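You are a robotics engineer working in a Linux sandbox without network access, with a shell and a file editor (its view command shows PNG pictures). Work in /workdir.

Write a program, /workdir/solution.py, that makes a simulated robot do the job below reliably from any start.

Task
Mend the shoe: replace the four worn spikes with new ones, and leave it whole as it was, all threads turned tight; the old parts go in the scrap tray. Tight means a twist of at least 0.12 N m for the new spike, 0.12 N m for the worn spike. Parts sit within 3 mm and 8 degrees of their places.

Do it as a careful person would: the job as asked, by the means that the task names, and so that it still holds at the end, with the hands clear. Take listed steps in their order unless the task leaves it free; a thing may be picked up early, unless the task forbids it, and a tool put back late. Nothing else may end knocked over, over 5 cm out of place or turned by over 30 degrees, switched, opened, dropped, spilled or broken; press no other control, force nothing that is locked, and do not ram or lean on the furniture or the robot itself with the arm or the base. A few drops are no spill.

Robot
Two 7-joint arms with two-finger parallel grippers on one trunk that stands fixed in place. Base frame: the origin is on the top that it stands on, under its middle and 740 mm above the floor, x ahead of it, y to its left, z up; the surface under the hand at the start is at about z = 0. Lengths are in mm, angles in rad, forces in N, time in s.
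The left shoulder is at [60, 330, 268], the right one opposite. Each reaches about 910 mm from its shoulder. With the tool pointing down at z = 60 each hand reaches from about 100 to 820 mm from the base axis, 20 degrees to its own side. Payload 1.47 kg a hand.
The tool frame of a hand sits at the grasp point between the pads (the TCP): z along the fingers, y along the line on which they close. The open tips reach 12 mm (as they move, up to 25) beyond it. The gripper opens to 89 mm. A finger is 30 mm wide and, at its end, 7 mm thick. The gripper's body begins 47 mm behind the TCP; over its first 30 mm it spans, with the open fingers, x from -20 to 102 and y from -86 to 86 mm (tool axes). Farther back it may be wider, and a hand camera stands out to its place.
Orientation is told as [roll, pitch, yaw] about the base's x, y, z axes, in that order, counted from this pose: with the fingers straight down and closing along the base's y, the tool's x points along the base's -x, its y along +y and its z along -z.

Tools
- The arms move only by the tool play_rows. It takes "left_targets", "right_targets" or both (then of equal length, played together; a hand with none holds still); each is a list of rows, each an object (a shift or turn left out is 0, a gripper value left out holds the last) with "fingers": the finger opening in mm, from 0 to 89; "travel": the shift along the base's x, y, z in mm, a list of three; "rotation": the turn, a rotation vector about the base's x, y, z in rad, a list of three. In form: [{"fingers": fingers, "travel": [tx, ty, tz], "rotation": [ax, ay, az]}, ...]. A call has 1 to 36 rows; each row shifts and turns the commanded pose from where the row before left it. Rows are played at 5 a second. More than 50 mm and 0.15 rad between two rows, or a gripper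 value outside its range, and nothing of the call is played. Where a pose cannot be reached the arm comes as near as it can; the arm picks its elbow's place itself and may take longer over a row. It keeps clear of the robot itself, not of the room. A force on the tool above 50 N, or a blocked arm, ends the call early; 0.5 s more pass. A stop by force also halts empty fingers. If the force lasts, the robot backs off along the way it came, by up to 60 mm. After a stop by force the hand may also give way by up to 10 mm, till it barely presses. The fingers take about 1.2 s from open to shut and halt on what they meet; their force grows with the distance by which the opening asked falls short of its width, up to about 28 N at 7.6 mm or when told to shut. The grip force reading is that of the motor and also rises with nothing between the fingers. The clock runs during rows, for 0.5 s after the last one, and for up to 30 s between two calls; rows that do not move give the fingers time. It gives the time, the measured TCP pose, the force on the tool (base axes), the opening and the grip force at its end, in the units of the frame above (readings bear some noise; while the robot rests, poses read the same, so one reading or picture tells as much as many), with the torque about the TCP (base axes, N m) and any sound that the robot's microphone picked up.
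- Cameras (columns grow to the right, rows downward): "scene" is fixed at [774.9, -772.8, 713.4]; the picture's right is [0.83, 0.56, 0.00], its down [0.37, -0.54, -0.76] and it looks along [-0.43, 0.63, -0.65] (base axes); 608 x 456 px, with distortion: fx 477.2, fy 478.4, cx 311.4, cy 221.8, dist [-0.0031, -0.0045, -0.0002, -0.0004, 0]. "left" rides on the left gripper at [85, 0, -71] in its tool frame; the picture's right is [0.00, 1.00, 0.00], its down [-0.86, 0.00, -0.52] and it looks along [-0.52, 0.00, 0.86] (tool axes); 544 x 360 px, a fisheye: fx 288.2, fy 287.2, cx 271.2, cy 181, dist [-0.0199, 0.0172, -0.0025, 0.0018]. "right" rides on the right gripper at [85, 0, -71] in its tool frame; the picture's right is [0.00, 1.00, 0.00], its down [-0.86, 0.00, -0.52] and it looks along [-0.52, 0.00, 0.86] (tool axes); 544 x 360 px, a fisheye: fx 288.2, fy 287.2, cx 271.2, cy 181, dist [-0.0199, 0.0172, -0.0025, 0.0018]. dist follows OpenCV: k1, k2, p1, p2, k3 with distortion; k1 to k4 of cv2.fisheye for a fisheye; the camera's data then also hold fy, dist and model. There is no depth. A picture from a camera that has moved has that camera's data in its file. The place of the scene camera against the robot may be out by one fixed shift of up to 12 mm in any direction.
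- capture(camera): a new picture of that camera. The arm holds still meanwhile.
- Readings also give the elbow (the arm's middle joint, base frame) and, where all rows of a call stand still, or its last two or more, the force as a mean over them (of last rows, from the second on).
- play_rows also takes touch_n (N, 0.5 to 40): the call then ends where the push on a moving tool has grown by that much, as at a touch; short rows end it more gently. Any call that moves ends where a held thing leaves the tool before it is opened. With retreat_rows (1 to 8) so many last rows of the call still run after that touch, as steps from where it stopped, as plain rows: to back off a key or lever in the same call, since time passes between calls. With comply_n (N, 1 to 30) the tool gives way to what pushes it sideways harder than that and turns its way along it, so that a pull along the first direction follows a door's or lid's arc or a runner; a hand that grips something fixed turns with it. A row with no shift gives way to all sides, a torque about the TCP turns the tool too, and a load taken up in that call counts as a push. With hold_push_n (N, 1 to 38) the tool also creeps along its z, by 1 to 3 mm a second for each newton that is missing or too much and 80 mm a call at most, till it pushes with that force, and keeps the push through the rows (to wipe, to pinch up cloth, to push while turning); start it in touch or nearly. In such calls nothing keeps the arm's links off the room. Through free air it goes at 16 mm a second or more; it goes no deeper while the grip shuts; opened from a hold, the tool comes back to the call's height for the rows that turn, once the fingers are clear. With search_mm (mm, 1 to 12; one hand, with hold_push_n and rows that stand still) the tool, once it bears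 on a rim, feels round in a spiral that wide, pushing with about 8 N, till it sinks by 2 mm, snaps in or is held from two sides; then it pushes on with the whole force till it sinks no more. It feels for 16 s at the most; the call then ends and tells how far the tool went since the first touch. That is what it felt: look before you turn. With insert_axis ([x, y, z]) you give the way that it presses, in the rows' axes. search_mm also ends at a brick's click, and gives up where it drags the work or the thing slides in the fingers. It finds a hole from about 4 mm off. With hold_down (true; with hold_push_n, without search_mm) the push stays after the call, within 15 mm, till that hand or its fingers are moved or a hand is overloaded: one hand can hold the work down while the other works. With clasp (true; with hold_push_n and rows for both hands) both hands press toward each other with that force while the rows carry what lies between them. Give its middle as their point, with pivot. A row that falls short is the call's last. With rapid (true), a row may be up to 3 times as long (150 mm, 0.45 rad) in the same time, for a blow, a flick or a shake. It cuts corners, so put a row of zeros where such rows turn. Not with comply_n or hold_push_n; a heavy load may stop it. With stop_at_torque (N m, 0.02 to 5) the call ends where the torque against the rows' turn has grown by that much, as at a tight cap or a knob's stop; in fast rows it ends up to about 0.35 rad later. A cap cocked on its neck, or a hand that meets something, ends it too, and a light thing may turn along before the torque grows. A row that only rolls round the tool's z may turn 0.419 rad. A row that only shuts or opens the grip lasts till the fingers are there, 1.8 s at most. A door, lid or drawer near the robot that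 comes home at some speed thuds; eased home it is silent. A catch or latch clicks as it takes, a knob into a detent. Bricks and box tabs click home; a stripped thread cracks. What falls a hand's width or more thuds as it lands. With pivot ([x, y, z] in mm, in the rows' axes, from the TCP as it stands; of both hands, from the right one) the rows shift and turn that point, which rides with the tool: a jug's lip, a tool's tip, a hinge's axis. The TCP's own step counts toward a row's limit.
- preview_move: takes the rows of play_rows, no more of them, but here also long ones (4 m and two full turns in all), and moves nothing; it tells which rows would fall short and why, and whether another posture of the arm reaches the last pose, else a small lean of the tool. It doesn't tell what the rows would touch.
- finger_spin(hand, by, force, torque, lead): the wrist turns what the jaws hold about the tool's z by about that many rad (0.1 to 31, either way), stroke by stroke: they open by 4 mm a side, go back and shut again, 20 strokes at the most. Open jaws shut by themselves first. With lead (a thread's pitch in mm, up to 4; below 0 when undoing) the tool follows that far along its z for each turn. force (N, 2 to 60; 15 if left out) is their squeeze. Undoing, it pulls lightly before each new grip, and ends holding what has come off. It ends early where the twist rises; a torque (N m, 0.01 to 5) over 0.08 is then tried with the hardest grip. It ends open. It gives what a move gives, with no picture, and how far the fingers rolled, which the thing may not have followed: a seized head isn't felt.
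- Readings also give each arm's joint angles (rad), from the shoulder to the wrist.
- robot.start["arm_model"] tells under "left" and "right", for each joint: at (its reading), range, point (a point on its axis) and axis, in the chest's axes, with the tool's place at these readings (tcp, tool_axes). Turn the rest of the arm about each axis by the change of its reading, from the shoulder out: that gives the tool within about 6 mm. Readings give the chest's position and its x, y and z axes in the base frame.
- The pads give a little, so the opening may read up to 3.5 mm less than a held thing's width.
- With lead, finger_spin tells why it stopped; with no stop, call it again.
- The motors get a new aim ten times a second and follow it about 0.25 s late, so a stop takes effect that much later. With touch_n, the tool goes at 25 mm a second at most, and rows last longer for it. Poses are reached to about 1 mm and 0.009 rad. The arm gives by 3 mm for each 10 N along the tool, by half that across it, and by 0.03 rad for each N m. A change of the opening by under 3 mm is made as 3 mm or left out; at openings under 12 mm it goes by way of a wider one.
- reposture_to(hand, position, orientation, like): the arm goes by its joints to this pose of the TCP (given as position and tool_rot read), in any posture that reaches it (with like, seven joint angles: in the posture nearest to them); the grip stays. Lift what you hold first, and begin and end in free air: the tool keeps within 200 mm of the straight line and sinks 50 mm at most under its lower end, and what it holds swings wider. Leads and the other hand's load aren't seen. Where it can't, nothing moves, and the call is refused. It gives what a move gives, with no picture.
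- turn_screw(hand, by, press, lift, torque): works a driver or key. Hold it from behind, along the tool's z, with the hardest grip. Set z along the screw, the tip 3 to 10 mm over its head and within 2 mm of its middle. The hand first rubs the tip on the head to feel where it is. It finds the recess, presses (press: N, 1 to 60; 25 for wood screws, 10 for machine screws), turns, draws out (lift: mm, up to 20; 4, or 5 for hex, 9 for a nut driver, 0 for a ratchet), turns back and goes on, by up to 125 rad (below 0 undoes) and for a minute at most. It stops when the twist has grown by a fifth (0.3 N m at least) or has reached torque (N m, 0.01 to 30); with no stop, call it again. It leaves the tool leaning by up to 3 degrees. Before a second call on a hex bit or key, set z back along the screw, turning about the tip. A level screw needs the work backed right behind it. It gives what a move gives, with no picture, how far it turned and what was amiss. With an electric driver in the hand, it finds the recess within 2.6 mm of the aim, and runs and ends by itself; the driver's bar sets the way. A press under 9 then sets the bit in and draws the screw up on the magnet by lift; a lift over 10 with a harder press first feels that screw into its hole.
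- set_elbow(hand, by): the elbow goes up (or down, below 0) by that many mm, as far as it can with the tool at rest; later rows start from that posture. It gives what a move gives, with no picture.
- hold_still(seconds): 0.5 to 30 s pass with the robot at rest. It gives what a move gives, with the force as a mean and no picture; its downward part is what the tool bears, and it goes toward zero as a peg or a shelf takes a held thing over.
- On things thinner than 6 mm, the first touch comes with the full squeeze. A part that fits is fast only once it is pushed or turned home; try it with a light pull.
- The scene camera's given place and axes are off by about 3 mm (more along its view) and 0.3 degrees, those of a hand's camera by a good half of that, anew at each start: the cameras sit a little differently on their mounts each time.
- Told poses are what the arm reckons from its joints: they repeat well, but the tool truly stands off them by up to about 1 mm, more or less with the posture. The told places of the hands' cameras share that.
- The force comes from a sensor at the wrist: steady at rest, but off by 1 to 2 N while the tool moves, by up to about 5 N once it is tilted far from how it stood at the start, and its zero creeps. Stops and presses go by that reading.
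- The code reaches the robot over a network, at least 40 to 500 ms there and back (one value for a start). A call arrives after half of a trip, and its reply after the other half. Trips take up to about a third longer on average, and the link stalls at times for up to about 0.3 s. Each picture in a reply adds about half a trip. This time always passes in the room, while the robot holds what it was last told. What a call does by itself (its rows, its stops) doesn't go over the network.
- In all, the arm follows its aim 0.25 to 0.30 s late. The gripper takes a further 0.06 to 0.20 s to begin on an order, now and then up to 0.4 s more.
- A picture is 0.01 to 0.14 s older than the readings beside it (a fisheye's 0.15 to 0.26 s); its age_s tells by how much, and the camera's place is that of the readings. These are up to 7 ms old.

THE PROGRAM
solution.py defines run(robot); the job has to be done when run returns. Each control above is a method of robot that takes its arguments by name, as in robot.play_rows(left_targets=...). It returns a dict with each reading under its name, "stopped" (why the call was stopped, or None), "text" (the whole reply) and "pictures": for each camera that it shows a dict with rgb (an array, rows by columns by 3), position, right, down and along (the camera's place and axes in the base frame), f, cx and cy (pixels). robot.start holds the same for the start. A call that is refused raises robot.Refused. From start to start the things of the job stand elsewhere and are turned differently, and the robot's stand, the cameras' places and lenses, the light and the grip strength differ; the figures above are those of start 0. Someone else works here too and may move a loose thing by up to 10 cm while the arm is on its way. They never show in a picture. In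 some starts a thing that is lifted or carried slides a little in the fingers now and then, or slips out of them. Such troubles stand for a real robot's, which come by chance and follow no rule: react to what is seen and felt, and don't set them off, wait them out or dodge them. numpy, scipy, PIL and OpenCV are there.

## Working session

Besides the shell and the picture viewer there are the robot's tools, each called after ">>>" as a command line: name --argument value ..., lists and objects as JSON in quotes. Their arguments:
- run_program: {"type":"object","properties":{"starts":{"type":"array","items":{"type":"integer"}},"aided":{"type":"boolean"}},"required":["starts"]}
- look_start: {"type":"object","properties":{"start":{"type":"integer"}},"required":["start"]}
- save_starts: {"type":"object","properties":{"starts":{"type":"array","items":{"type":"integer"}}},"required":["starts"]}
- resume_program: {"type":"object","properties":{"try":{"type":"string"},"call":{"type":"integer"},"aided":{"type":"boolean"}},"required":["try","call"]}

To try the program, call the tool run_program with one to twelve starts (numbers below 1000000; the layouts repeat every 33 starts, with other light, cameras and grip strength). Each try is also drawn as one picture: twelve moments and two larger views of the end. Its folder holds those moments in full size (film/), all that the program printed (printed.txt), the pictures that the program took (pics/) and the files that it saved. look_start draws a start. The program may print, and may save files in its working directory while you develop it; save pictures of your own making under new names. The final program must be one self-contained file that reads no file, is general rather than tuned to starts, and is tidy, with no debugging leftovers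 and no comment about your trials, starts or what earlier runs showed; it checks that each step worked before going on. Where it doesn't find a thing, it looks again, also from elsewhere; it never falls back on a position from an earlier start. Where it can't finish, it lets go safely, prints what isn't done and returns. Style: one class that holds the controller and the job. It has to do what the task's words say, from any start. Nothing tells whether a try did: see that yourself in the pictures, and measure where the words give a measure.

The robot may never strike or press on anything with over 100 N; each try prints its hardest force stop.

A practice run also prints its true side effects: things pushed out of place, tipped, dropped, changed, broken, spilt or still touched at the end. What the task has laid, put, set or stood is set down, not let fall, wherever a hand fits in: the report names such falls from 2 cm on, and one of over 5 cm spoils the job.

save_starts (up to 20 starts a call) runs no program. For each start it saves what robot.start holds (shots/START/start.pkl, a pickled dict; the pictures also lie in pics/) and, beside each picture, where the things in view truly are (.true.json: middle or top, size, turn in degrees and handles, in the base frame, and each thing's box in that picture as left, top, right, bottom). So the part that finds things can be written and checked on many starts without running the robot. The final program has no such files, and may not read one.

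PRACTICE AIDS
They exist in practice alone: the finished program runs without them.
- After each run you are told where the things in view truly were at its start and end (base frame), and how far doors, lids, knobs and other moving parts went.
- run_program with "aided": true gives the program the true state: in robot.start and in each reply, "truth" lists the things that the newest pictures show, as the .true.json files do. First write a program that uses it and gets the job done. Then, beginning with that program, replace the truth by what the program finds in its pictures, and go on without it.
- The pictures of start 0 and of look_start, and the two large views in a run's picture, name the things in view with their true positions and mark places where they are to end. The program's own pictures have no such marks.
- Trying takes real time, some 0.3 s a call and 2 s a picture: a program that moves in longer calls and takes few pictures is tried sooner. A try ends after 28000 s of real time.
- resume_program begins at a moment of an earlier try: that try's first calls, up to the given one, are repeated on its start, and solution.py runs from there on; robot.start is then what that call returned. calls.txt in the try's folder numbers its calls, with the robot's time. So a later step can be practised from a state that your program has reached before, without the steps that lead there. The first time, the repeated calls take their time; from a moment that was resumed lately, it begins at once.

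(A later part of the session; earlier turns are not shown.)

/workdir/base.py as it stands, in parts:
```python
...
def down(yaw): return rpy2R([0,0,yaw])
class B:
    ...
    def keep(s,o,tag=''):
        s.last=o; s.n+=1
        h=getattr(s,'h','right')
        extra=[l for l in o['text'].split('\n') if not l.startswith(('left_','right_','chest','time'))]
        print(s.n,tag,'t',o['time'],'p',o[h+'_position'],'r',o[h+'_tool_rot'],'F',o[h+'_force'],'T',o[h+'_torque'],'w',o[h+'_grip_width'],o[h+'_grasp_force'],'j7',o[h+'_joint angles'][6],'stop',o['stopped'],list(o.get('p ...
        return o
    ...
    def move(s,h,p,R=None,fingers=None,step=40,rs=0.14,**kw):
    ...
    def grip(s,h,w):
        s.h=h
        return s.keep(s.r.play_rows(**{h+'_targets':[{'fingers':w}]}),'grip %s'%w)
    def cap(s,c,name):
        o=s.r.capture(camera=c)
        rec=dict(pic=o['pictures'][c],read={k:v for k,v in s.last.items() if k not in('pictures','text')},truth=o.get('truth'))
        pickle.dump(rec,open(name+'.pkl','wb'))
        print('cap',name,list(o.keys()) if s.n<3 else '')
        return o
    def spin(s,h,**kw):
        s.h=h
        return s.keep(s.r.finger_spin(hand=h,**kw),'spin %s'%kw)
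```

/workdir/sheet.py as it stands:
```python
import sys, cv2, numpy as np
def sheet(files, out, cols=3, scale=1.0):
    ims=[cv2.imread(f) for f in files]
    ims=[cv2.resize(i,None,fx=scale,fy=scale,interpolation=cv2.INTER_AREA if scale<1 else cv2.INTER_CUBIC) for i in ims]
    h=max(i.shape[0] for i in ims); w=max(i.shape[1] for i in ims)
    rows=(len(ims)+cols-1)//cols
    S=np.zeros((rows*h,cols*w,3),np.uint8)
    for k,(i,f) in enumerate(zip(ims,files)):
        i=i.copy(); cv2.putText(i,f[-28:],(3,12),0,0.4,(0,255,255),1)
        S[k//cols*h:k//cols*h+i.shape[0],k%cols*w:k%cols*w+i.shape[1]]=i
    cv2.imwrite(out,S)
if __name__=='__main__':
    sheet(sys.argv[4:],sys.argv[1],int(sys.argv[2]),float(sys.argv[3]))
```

```bash
cd /workdir; ls runs/004_start0 runs/004_start0/*/; cut -c1-330 runs/004_start0/printed.txt | head -45; head -20 runs/004_start0/calls.txt
```

```text
runs/004_start0:
a1.pkl
a2.pkl
a3.pkl
a4.pkl
a5.pkl
a6.pkl
a7.pkl
a8.pkl
calls.txt
film
film.png
pics
printed.txt
solution.py

runs/004_start0/film/:
00_0s.png
01_5s.png
02_12s.png
03_17s.png
04_22s.png
05_28s.png
06_28s.png
07_33s.png
08_39s.png
09_44s.png
10_52s.png
11_54s.png

runs/004_start0/pics/:
000_left.json
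000_left.png
000_right.json
000_right.png
000_scene.json
000_scene.png
002_right.json
002_right.png
004_right.json
004_right.png
007_right.json
007_right.png
009_right.json
009_right.png
011_right.json
011_right.png
023_right.json
023_right.png
025_right.json
025_right.png
029_right.json
029_right.png
dict_keys(['stopped', 'text', 'time', 'left_position', 'left_tool_rot', 'left_force', 'left_torque', 'left_grip_width', 'left_grasp_force', 'left_joint angles', 'left_elbow', 'right_position', 'right_tool_rot', 'right_force', 'right_torque', 'right_grip_width', 'right_grasp_force', 'right_joint angles', 'right_elbow', 'chest pos
['Refused', '__class__', '__copy__', '__deepcopy__', '__delattr__', '__dict__', '__dir__', '__doc__', '__eq__', '__firstlineno__', '__format__', '__ge__', '__getattr__', '__getattribute__', '__getstate__', '__gt__', '__hash__', '__init__', '__init_subclass__', '__le__', '__lt__', '__module__', '__ne__', '__new__', '__reduce__', 
/workdir/runs/004_start0
1 move [ 470 -339  260] t 1.6 p [469.8, -338.0, 260.7] r [0.002, 0.004, -0.002] F [-0.3, 0.1, -0.1] T [-0.02, -0.04, 0.01] w 88.8 0.1 j7 2.892 stop None [] ["right joints allow a turn about the tool's z of: [0.873, -6.109]"]
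cap a1 ['stopped', 'text', 'taken', 'truth', 'pictures']
2 move [ 470.3 -338.9  185. ] t 3.1 p [470.5, -339.5, 184.7] r [0.002, -0.002, 0.007] F [-0.3, 0.0, -0.6] T [0.0, -0.03, 0.01] w 88.8 0.1 j7 2.923 stop None [] ["right joints allow a turn about the tool's z of: [0.698, -6.109]"]
cap a2 ['stopped', 'text', 'taken', 'truth', 'pictures']
3 grip 40 t 5.1 p [470.5, -339.5, 184.8] r [0.0, -0.005, 0.007] F [-0.2, 0.3, -0.2] T [-0.06, -0.03, 0.0] w 40.3 0.1 j7 2.922 stop None [] ["right joints allow a turn about the tool's z of: [0.698, -6.109]"]
cap a3 
4 grip 25 t 6.7 p [470.5, -339.5, 184.8] r [0.0, -0.005, 0.007] F [-0.2, 0.2, -0.3] T [-0.03, -0.03, 0.0] w 25.1 0.0 j7 2.922 stop None [] ["right joints allow a turn about the tool's z of: [0.698, -6.109]"]
cap a4 
5 grip 0 t 8.3 p [470.5, -339.5, 184.8] r [0.0, -0.005, 0.007] F [-0.2, 0.3, -0.3] T [-0.05, -0.03, 0.0] w 0.0 20.9 j7 2.922 stop None [] ["right joints allow a turn about the tool's z of: [0.698, -6.109]"]
cap a5 
6 move [ 400 -262  175] t 9.9 p [399.1, -262.5, 174.9] r [-0.003, 0.002, -0.004] F [-0.5, 0.1, 0.3] T [-0.03, -0.07, 0.0] w 0.0 20.9 j7 2.936 stop None [] ["right joints allow a turn about the tool's z of: [0.524, -6.283]"]
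7 move [ 400 -262  145] t 12.1 p [401.2, -262.3, 162.0] r [-0.002, 0.004, -0.004] F [-1.1, 0.0, 0.4] T [0.03, -0.09, 0.01] w 0.0 20.9 j7 2.939 stop stopped in row 6 (right hand): the force on the tool changed by as much as was asked; the commanded pose now lies on the row's line, as far along as the tool got [] ["right joints al
8 move [ 400 -262  185] t 13.0 p [398.9, -261.5, 184.6] r [-0.002, 0.002, -0.004] F [-0.2, 0.3, -0.4] T [-0.04, -0.03, -0.01] w 0.0 20.8 j7 2.936 stop None [] ["right joints allow a turn about the tool's z of: [0.524, -6.283]"]
9 grip 25 t 14.5 p [398.5, -261.5, 185.2] r [-0.002, 0.004, -0.004] F [-0.6, 0.6, -0.4] T [-0.09, -0.08, 0.0] w 24.8 0.1 j7 2.936 stop None [] ["right joints allow a turn about the tool's z of: [0.524, -6.283]"]
10 move [ 400 -262  145] t 17.1 p [400.3, -261.4, 162.9] r [0.0, 0.003, -0.001] F [-0.2, 0.1, 0.1] T [-0.03, -0.03, 0.0] w 24.8 0.1 j7 2.941 stop stopped in row 10 (right hand): the force on the tool changed by as much as was asked; the commanded pose now lies on the row's line, as far along as the tool got [] ["right joints all
11 move [ 400 -262  185] t 18.1 p [399.5, -262.5, 184.8] r [0.0, 0.002, -0.003] F [-0.6, 0.3, -0.3] T [-0.05, -0.1, -0.01] w 24.8 0.1 j7 2.936 stop None [] ["right joints allow a turn about the tool's z of: [0.524, -6.283]"]
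12 move [ 435 -494  200] t 20.8 p [434.7, -493.5, 199.8] r [-0.004, 0.0, -0.002] F [-0.6, 0.2, -0.5] T [-0.02, -0.1, 0.0] w 60.1 0.0 j7 2.616 stop None [] ["right joints allow a turn about the tool's z of: [1.047, -5.76]"]
13 move [ 435 -494   60] t 22.5 p [435.2, -493.9, 59.3] r [0.005, -0.002, 0.0] F [0.0, 0.2, -0.1] T [-0.03, -0.01, -0.01] w 60.1 0.1 j7 2.827 stop None [] ["right joints allow a turn about the tool's z of: [0.175, -6.283]"]
cap a6 
14 move [ 435 -494   35] t 24.4 p [435.0, -494.7, 35.8] r [-0.002, 0.003, 0.0] F [-0.5, 0.4, -0.2] T [-0.06, -0.08, 0.0] w 60.1 0.1 j7 2.925 stop None [] ["right joints allow a turn about the tool's z of: [0.175, -6.283]"]
cap a7 
15 move [ 435 -494  120] t 26.1 p [435.2, -493.4, 120.0] r [-0.002, 0.002, 0.0] F [-0.1, 0.2, -0.6] T [-0.03, -0.01, 0.0] w 60.1 0.1 j7 2.704 stop None [] ["right joints allow a turn about the tool's z of: [0.349, -5.76]"]
16 move [ 405 -494   60] t 27.6 p [404.8, -494.8, 59.9] r [0.0, -0.501, 0.002] F [-0.2, 0.1, -0.2] T [0.0, -0.04, 0.01] w 88.8 0.0 j7 1.183 stop None [] ["right joints allow a turn about the tool's z of: [1.92, -4.189]"]
cap a8 
17 move [ 380 -560   80] t 30.1 p [380.6, -560.2, 80.5] r [-0.002, 0.002, -0.002] F [-0.4, 0.2, 0.1] T [-0.03, -0.05, -0.01] w 0.0 14.9 j7 2.531 stop None [] ["right joints allow a turn about the tool's z of: [0.524, -5.585]"]
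18 move [ 380 -560   40] t 31.2 p [379.1, -559.4, 38.9] r [0.004, -0.005, -0.002] F [-0.2, 0.6, -0.4] T [-0.09, -0.04, 0.0] w 0.0 21.1 j7 2.585 stop None [] ["right joints allow a turn about the tool's z of: [0.524, -6.283]"]
19 move [ 380 -560    5] t 33.4 p [380.0, -560.2, 24.0] r [0.004, -0.007, -0.002] F [-0.3, 0.4, 0.3] T [-0.08, -0.08, 0.0] w 0.0 21.1 j7 2.618 stop stopped in row 7 (right hand): the force on the tool changed by as much as was asked; the commanded pose now lies on the row's line, as far along as the tool got [] ["right joints al
20 move [ 380 -560   40] t 34.3 p [380.8, -559.7, 39.6] r [-0.002, 0.002, 0.007] F [-0.2, 0.6, 0.0] T [-0.09, -0.03, 0.0] w 0.0 21.1 j7 2.594 stop None [] ["right joints allow a turn about the tool's z of: [0.524, -6.283]"]
21 grip 25 t 35.8 p [380.8, -560.1, 39.8] r [-0.002, 0.002, 0.007] F [-0.4, 0.4, -0.4] T [-0.07, -0.06, -0.01] w 24.8 0.2 j7 2.592 stop None [] ["right joints allow a turn about the tool's z of: [0.524, -6.283]"]
22 move [ 380 -560    5] t 38.0 p [379.9, -560.0, 24.9] r [0.0, 0.002, 0.007] F [-1.0, 0.1, 0.1] T [0.0, -0.09, 0.0] w 24.8 0.3 j7 2.62 stop stopped in row 7 (right hand): the force on the tool changed by as much as was asked; the commanded pose now lies on the row's line, as far along as the tool got [] ["right joints allow a t
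23 move [ 380 -560   40] t 38.9 p [380.1, -560.3, 39.6] r [-0.002, 0.0, -0.001] F [-0.1, 0.2, -0.2] T [-0.05, -0.02, -0.01] w 24.8 0.1 j7 2.595 stop None [] ["right joints allow a turn about the tool's z of: [0.524, -6.283]"]
24 grip 33 t 40.0 p [380.1, -560.2, 39.6] r [-0.002, 0.002, -0.001] F [-0.2, 0.3, -0.1] T [-0.05, -0.03, 0.0] w 32.7 0.0 j7 2.597 stop None [] ["right joints allow a turn about the tool's z of: [0.524, -6.283]"]
25 move [ 380 -560    5] t 42.2 p [379.8, -560.1, 24.3] r [0.0, 0.002, 0.0] F [-0.7, 0.3, 0.7] T [0.01, -0.01, 0.02] w 32.7 0.2 j7 2.623 stop stopped in row 7 (right hand): the force on the tool changed by as much as was asked; the commanded pose now lies on the row's line, as far along as the tool got [] ["right joints allow a 
26 move [ 380 -560   40] t 43.1 p [380.0, -560.4, 40.1] r [-0.002, 0.0, -0.001] F [-0.3, 0.2, -0.3] T [-0.04, -0.04, -0.01] w 32.7 0.1 j7 2.594 stop None [] ["right joints allow a turn about the tool's z of: [0.524, -6.283]"]
27 grip 45 t 44.5 p [380.1, -560.3, 40.0] r [-0.002, 0.0, -0.001] F [-0.1, 0.4, -0.4] T [-0.07, -0.02, -0.01] w 44.9 0.1 j7 2.594 stop None [] ["right joints allow a turn about the tool's z of: [0.524, -6.283]"]
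28 move [ 380 -560    5] t 46.6 p [380.2, -560.0, 22.9] r [0.0, 0.002, 0.0] F [-0.4, 0.2, 0.6] T [-0.01, -0.03, -0.01] w 44.9 0.4 j7 2.625 stop stopped in row 8 (right hand): the force on the tool changed by as much as was asked; the commanded pose now lies on the row's line, as far along as the tool got [] ["right joints allow 
29 move [ 380 -560   40] t 47.7 p [380.4, -560.0, 40.1] r [-0.002, 0.0, 0.0] F [-0.2, -0.1, -0.3] T [0.0, -0.02, -0.01] w 44.9 0.1 j7 2.592 stop None [] ["right joints allow a turn about the tool's z of: [0.524, -6.283]"]
30 grip 89 t 49.2 p [380.3, -560.2, 40.0] r [-0.002, 0.0, -0.001] F [-0.3, 0.0, -0.4] T [0.0, -0.04, -0.01] w 88.8 0.0 j7 2.592 stop None [] ["right joints allow a turn about the tool's z of: [0.524, -6.283]"]
31 move [ 380 -560    5] t 52.3 p [379.8, -559.7, 11.9] r [0.0, 0.0, 0.0] F [-0.3, 0.1, 0.5] T [0.02, -0.03, 0.01] w 88.8 0.2 j7 2.642 stop stopped in row 12 (right hand): the force on the tool changed by as much as was asked; the commanded pose now lies on the row's line, as far along as the tool got [] ["right joints allow a t
32 move [ 380 -560  200] t 54.0 p [379.6, -560.0, 199.7] r [-0.002, -0.002, 0.0] F [-0.7, 0.2, -0.5] T [-0.04, -0.1, -0.01] w 88.8 0.1 j7 2.452 stop None [] ["right joints allow a turn about the tool's z of: [0.698, -5.585]"]
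1 1.6 s play_rows
2 1.8 s capture
3 3.1 s play_rows
4 3.2 s capture
5 5.1 s play_rows
6 5.3 s capture
7 6.7 s play_rows
8 6.9 s capture
9 8.3 s play_rows
10 8.5 s capture
11 9.9 s play_rows
12 12.1 s play_rows
13 13.0 s play_rows
14 14.5 s play_rows
15 17.1 s play_rows
16 18.1 s play_rows
17 20.8 s play_rows
18 22.5 s play_rows
19 22.6 s capture
20 24.4 s play_rows
```

```bash
cd /workdir; python3 sheet.py v/a.png 2 1.6 runs/004_start0/pics/0{02,04,07,09,23,25,29,11}_right.png
```

```text
(no output)
```

View /workdir/v/a.png

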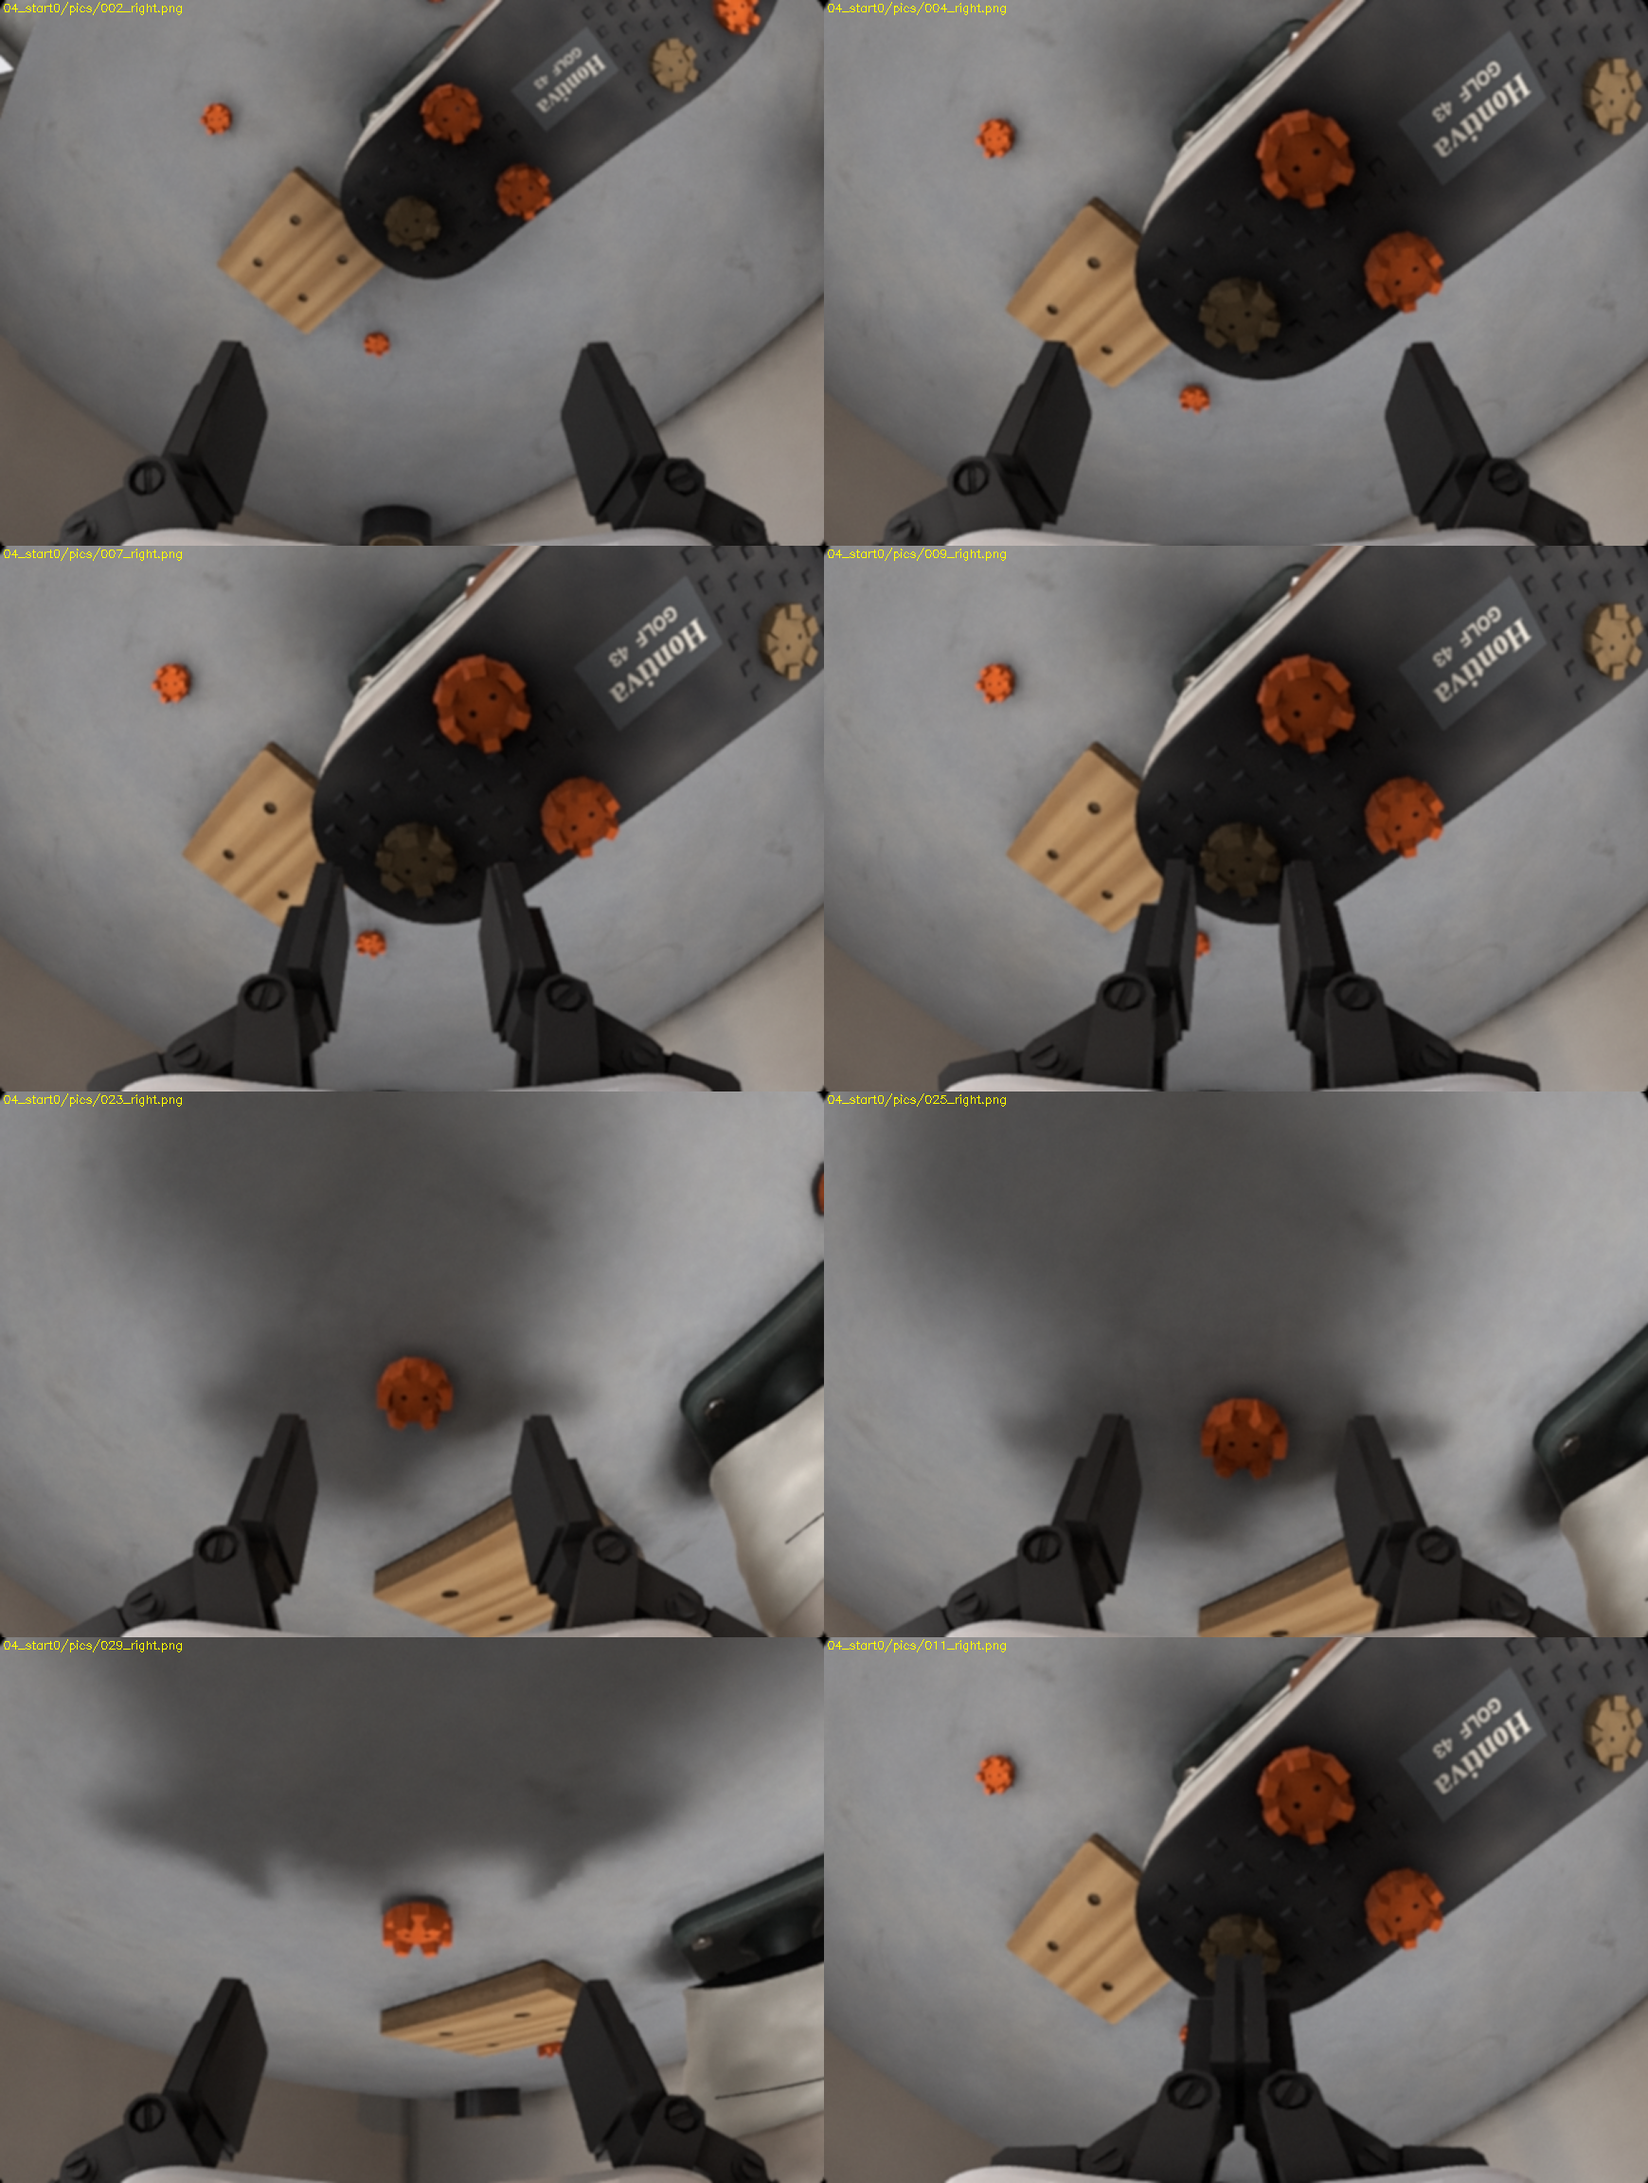

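```bash
cd /workdir; sed -i "s/if not l.startswith(('left_','right_','chest','time'))/if not l.startswith(('left_','right_','chest','time','right joints','left joints','stopped in'))/; s/'stop',o\['stopped'\],list(o.get('pictures',{})),/'stop',(o['stopped'] or '')[:90],/" base.py
cat > e2.py <<'E'
def tr(o,p):
    for t in o.get('truth') or []:
        if 'centre' in t and np.linalg.norm(np.array(t['centre'][:2])-p[:2])<25: print('    truth',t['name'],t['centre'],t['yaw'],t['tilt'],t['foot_top_z'])
def run(robot):
    b=B(robot); h='right'
    W=np.array([470.3,-338.9,140.])
    b.move(h,[470,-339,200],down(0),fingers=40)
    b.move(h,[470.3,-338.9,175],down(0),step=10)
    b.move(h,[470.3,-338.9,164],down(0),step=3); tr(b.cap(h,'b1'),W)
    b.grip(h,0); tr(b.cap(h,'b2'),W)
    for i in range(4):
        o=b.spin(h,by=-6.283,force=30,lead=-1.0,torque=0.6); tr(b.cap(h,'b3%d'%i),W)
        if i==0: print(o)
        if o[h+'_grasp_force']>5: break
    b.move(h,[470.3,-338.9,190],down(0),step=3); tr(b.cap(h,'b4'),W); tr(b.cap('scene','b5'),W)
E
cat base.py e2.py > solution.py
```

```text
(no output)
```

>>> run_program --starts '[0]' --aided true

```text
start 0: the program ran to its end; ended at 44 s after 13 calls; force stops 0; side effects: sp old7 is still touched; picture: runs/005_start0/film.png
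truly, at the start (base frame, mm): new spike middle [659.0, -372.0, 7.0], turned 9.0 degrees; new spike middle [342.0, -323.0, 7.0], turned -84.0 degrees; new spike middle [344.0, -179.0, 141.0], turned -45.0 degrees; new spike middle [342.0, -255.0, 141.0], turned -45.0 degrees; new spike middle [435.0, -494.0, 7.0], turned -92.0 degrees; new spike middle [416.0, -322.0, 141.0], turned -45.0 degrees; new spike middle [452.0, -286.0, 141.0], turned -45.0 degrees; new spike middle [462.0, -214.0, 7.0], turned -110.0 degrees; worn spike middle [290.0, -168.0, 140.0], turned -45.0 degrees; worn spike middle [303.0, -221.0, 140.0], turned -45.0 degrees; worn spike middle [382.0, -215.0, 140.0], turned -45.0 degrees; worn spike middle [470.0, -339.0, 140.0], turned -45.0 degrees; scrap top [191.0, -64.0, 4.0], turned -45.0 degrees; spike block middle [562.0, -435.0, 8.0], turned -45.0 degrees; scrap tray middle [191.0, -64.0, 15.0], turned -45.0 degrees
truly, at the end (base frame, mm): new spike middle [659.0, -372.0, 7.0], turned 9.0 degrees; new spike middle [342.0, -323.0, 7.0], turned -84.0 degrees; new spike middle [344.0, -179.0, 141.0], turned -45.0 degrees; new spike middle [342.0, -255.0, 141.0], turned -45.0 degrees; new spike middle [435.0, -494.0, 7.0], turned -92.0 degrees; new spike middle [416.0, -322.0, 141.0], turned -45.0 degrees; new spike middle [452.0, -286.0, 141.0], turned -45.0 degrees; new spike middle [462.0, -214.0, 7.0], turned -110.0 degrees; worn spike middle [290.0, -168.0, 140.0], turned -45.0 degrees; worn spike middle [303.0, -221.0, 140.0], turned -45.0 degrees; worn spike middle [382.0, -215.0, 140.0], turned -45.0 degrees; worn spike middle [471.0, -338.0, 167.0], turned 135.0 degrees; scrap top [191.0, -64.0, 4.0], turned -45.0 degrees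; spike block middle [562.0, -435.0, 8.0], turned -45.0 degrees; scrap tray middle [191.0, -64.0, 15.0], turned -45.0 degrees
]}, {'name': 'new spike', 'centre': [344.0, -179.0, 141.0], 'size': [25.0, 25.0, 14.0], 'yaw': -45.0, 'tilt': 0, 'foot_top_z': [134.0, 148.0]}, {'name': 'new spike', 'centre': [342.0, -255.0, 141.0], 'size': [25.0, 25.0, 14.0], 'yaw': -45.0, 'tilt': 0, 'foot_top_z': [134.0, 148.0]}, {'name': 'new spike', 'centre': [435.0, -494.0, 7.0], 'size': [25.0, 25.0, 14.0], 'yaw': -92.0, 'tilt': 0, 'foot_top_z': [0.0, 15.0]}, {'name': 'new spike', 'centre': [416.0, -322.0, 141.0], 'size': [25.0, 25.0, 14.0], 'yaw': -45.0, 'tilt': 0, 'foot_top_z': [134.0, 148.0]}, {'name': 'new spike', 'centre': [452.0, -286.0, 141.0], 'size': [25.0, 25.0, 14.0], 'yaw': -45.0, 'tilt': 0, 'foot_top_z': [134.0, 148.0]}, {'name': 'new spike', 'centre': [462.0, -214.0, 7.0], 'size': [25.0, 25.0, 14.0], 'yaw': -110.0, 'tilt': 0, 'foot_top_z': [0.0, 15.0]}, {'name': 'worn spike', 'centre': [290.0, -168.0, 140.0], 'size': [25.0, 25.0, 12.0], 'yaw': -45.0, 'tilt': 0, 'foot_top_z': [134.0, 146.0]}, {'name': 'worn spike', 'centre': [303.0, -221.0, 140.0], 'size': [25.0, 25.0, 12.0], 'yaw': -45.0, 'tilt': 0, 'foot_top_z': [134.0, 146.0]}, {'name': 'worn spike', 'centre': [382.0, -215.0, 140.0], 'size': [25.0, 25.0, 12.0], 'yaw': -45.0, 'tilt': 0, 'foot_top_z': [134.0, 146.0]}, {'name': 'worn spike', 'centre': [470.0, -339.0, 143.0], 'size': [25.0, 25.0, 12.0], 'yaw': -45.0, 'tilt': 0, 'foot_top_z': [137.0, 149.0]}, {'name': 'scrap', 'top': [191.0, -64.0, 4.0], 'size': [154.0, 114.0], 'yaw': -45.0}, {'name': 'spike block', 'centre': [562.0, -435.0, 8.0], 'size': [120.0, 110.0, 16.0], 'yaw': -45.0, 'tilt': 0, 'foot_top_z': [0.0, 16.0]}, {'name': 'scrap tray', 'centre': [191.0, -64.0, 15.0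], 'size': [160.0, 120.0, 30.0], 'yaw': -45.0, 'tilt': 0, 'foot_top_z': [0.0, 30.0]}], 'pictures': {}}
6 spin {'by': -6.283, 'force': 30, 'lead': -1.0, 'torque': 0.6} t 40.9 p [469.3, -338.9, 171.4] r [0.004, -0.003, -0.531] F [-0.4, -0.2, -0.3] T [0.02, -0.06, 0.0] w 24.1 28.1 j7 -2.658 stop it has come off its thread and is still held ['fingers rolled: -2.618', 'strokes: 2', 'stopped: it has come off its thread and is still held']
cap b31 
    truth worn spike [470.0, -339.0, 148.0] 105.0 1 [141.0, 154.0]
7 move [ 470.3 -338.9  190. ] t 43.2 p [469.6, -338.6, 190.5] r [-0.003, -0.004, 0.002] F [-0.2, 0.3, -0.1] T [-0.05, -0.03, 0.01] w 24.1 27.6 j7 -3.054 stop  []
cap b4 
    truth worn spike [471.0, -338.0, 167.0] 135.0 1 [161.0, 173.0]
cap b5 
    truth worn spike [471.0, -338.0, 167.0] 135.0 1 [161.0, 173.0]
```

```bash
cd /workdir; cut -c1-330 runs/005_start0/printed.txt; ls runs/005_start0/pics/*.png; python3 sheet.py v/a.png 2 1.5 $(ls runs/005_start0/pics/*.png | tail -n +4)
```

```text
1 move [ 470 -339  200] t 1.8 p [469.6, -339.3, 199.8] r [0.002, 0.004, -0.002] F [-0.5, 0.0, -0.7] T [-0.02, -0.07, 0.0] w 40.3 0.1 j7 2.918 stop  []
2 move [ 470.3 -338.9  175. ] t 3.2 p [470.9, -338.4, 175.1] r [-0.004, -0.002, 0.007] F [-0.2, 0.2, -0.4] T [-0.02, -0.03, 0.0] w 40.3 0.0 j7 2.943 stop  []
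3 move [ 470.3 -338.9  164. ] t 4.7 p [469.8, -339.5, 163.5] r [0.003, 0.002, -0.003] F [-0.5, 0.2, -0.6] T [-0.03, -0.08, 0.0] w 40.3 0.2 j7 2.96 stop  []
cap b1 
    truth worn spike [470.0, -339.0, 140.0] -45.0 0 [134.0, 146.0]
4 grip 0 t 6.5 p [469.9, -339.0, 163.7] r [0.005, 0.002, -0.003] F [-0.6, 1.8, -0.1] T [0.06, -0.08, 0.0] w 24.1 28.0 j7 2.958 stop  []
cap b2 
    truth worn spike [470.0, -339.0, 140.0] -45.0 0 [134.0, 146.0]
5 spin {'by': -6.283, 'force': 30, 'lead': -1.0, 'torque': 0.6} t 31.7 p [470.4, -339.0, 166.1] r [0.001, 0.007, 3.136] F [-0.7, 0.2, -0.6] T [-0.03, -0.1, 0.0] w 36.0 0.0 j7 -0.068 stop  ['fingers rolled: -6.283', 'strokes: 3']
cap b30 
    truth worn spike [470.0, -339.0, 143.0] -45.0 0 [137.0, 149.0]
{'stopped': None, 'text': 'time: 31.7\nleft_position: [391.6, -10.5, 396.3]\nleft_tool_rot: [0.0, 0.0, 0.0]\nleft_force: [-0.1, 0.0, -0.1]\nleft_mean force: [-0.06, 0.01, -0.11]\nleft_torque: [0.0, -0.02, 0.02]\nleft_grip_width: 88.8\nleft_grasp_force: 0.1\nleft_joint angles: [0.71, 0.019, 0.089, 1.534, -0.002, 1.588, -2.34]\nle
6 spin {'by': -6.283, 'force': 30, 'lead': -1.0, 'torque': 0.6} t 40.9 p [469.3, -338.9, 171.4] r [0.004, -0.003, -0.531] F [-0.4, -0.2, -0.3] T [0.02, -0.06, 0.0] w 24.1 28.1 j7 -2.658 stop it has come off its thread and is still held ['fingers rolled: -2.618', 'strokes: 2', 'stopped: it has come off its thread and is still hel
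cap b31 
    truth worn spike [470.0, -339.0, 148.0] 105.0 1 [141.0, 154.0]
7 move [ 470.3 -338.9  190. ] t 43.2 p [469.6, -338.6, 190.5] r [-0.003, -0.004, 0.002] F [-0.2, 0.3, -0.1] T [-0.05, -0.03, 0.01] w 24.1 27.6 j7 -3.054 stop  []
cap b4 
    truth worn spike [471.0, -338.0, 167.0] 135.0 1 [161.0, 173.0]
cap b5 
    truth worn spike [471.0, -338.0, 167.0] 135.0 1 [161.0, 173.0]
runs/005_start0/pics/000_left.png
runs/005_start0/pics/000_right.png
runs/005_start0/pics/000_scene.png
runs/005_start0/pics/004_right.png
runs/005_start0/pics/007_right.png
runs/005_start0/pics/010_right.png
runs/005_start0/pics/013_right.png
runs/005_start0/pics/015_right.png
runs/005_start0/pics/016_scene.png
```

View /workdir/v/a.png

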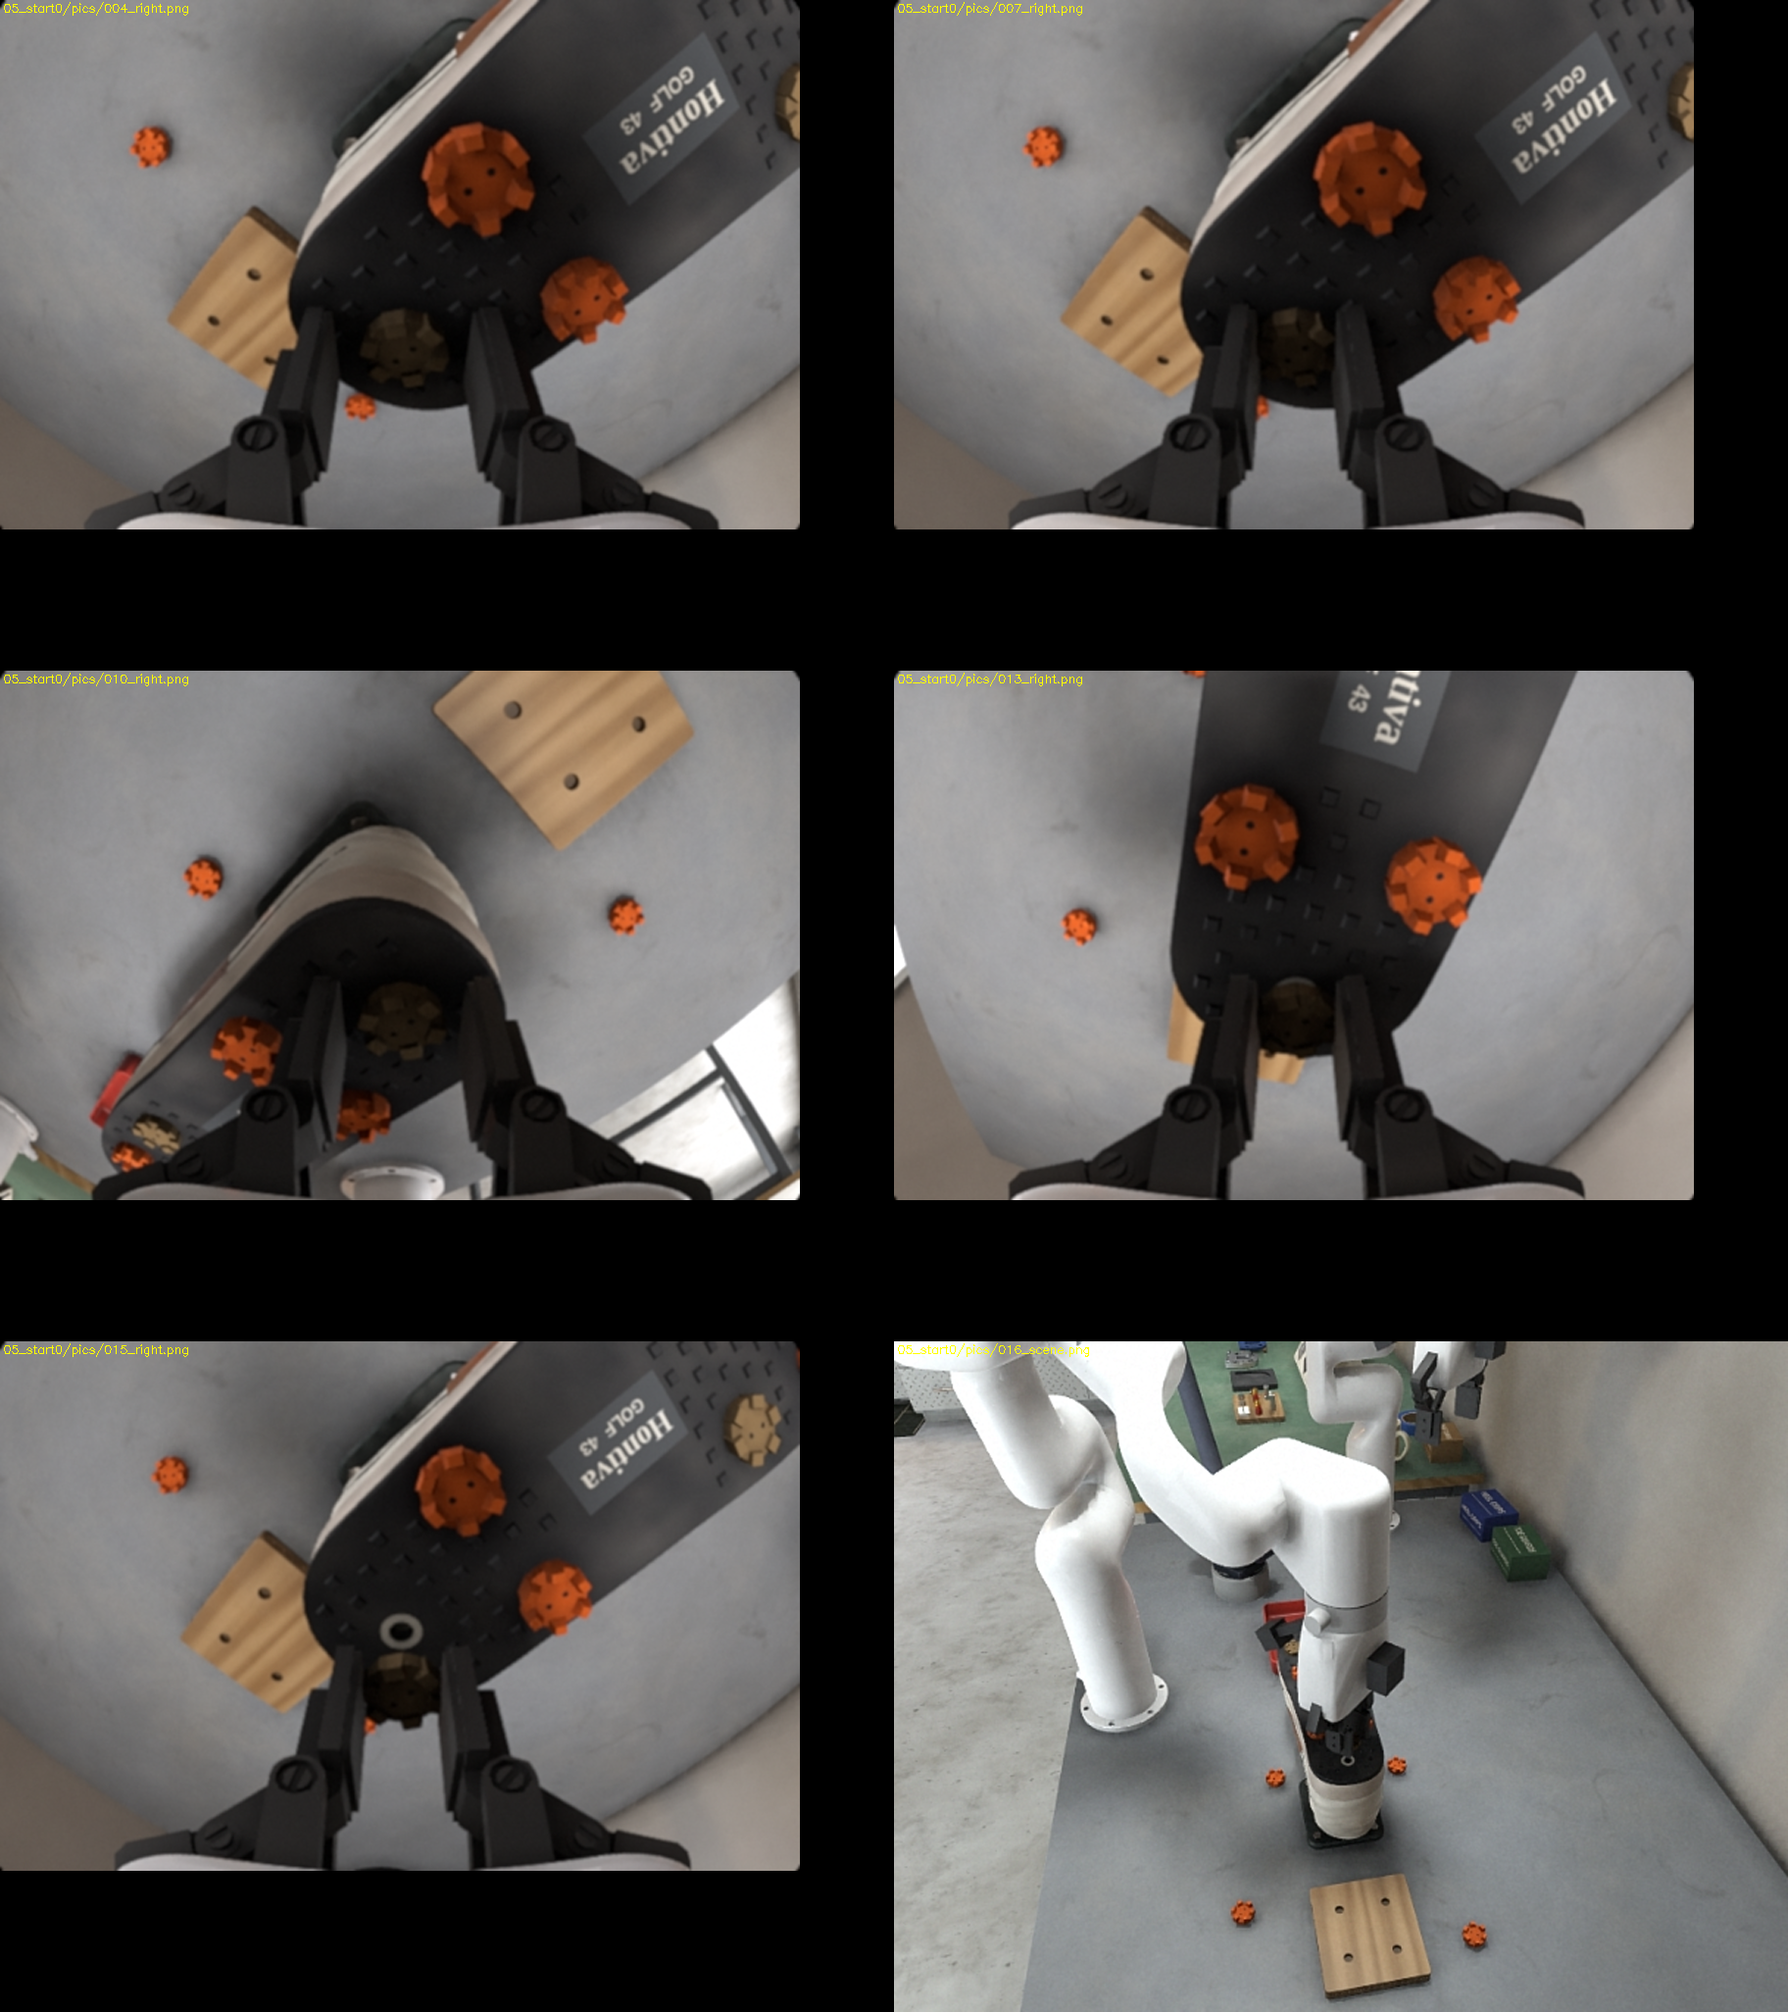

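```bash
cd /workdir; cat runs/005_start0/calls.txt | tail -3; cat > e3.py <<'E'
def tr(o,p):
    for t in o.get('truth') or []:
        if 'centre' in t and np.linalg.norm(np.array(t['centre'][:2])-p[:2])<25: print('    truth',t['name'],t['centre'],t['yaw'],t['tilt'],t['foot_top_z'])
def run(robot):
    b=B(robot); h='right'
    W=np.array([470.3,-338.9,140.])
    b.move(h,[470.3,-338.9,230],down(-1.0))
    T=np.array([180,-53,0.])
    b.move(h,[180,-53,230],down(-0.785));b.cap(h,'c0')
    b.move(h,[180,-53,200],down(-2.3));b.cap(h,'c0b')
    b.move(h,[180,-53,200],down(0.785));b.cap(h,'c0c')
    b.move(h,[180,-53,60],step=20)
    b.move(h,[180,-53,25],touch_n=3,step=3)
    b.grip(h,34);tr(b.cap(h,'c1'),T)
    b.move(h,[180,-53,230]);tr(b.cap(h,'c2'),T)
    N=np.array([435,-494,0.])
    b.move(h,[435,-494,230],down(0),fingers=40)
    b.move(h,[435,-494,50],down(0));b.cap(h,'c3')
    b.move(h,[435,-494,29],down(0),step=5);tr(b.cap(h,'c4'),N)
    b.grip(h,0);tr(b.cap(h,'c5'),N)
    b.move(h,[435,-494,200],down(0));tr(b.cap(h,'c6'),N)
    b.move(h,[470.3,-338.9,185],down(1.5));tr(b.cap(h,'c7'),W)
    b.move(h,[470.3,-338.9,172],step=3);tr(b.cap(h,'c8'),W)
    b.move(h,[470.3,-338.9,160],touch_n=3,step=1);tr(b.cap(h,'c9'),W)
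    for i in range(3):
        o=b.spin(h,by=6.283,force=20,lead=3.0,torque=0.2); tr(b.cap(h,'d%d'%i),W)
        if o['stopped']: break
    b.move(h,[470.3,-338.9,190],step=5); tr(b.cap(h,'d4'),W)
E
cat base.py e3.py > solution.py
```

```text
11 43.2 s play_rows
12 43.4 s capture
13 43.7 s capture
```

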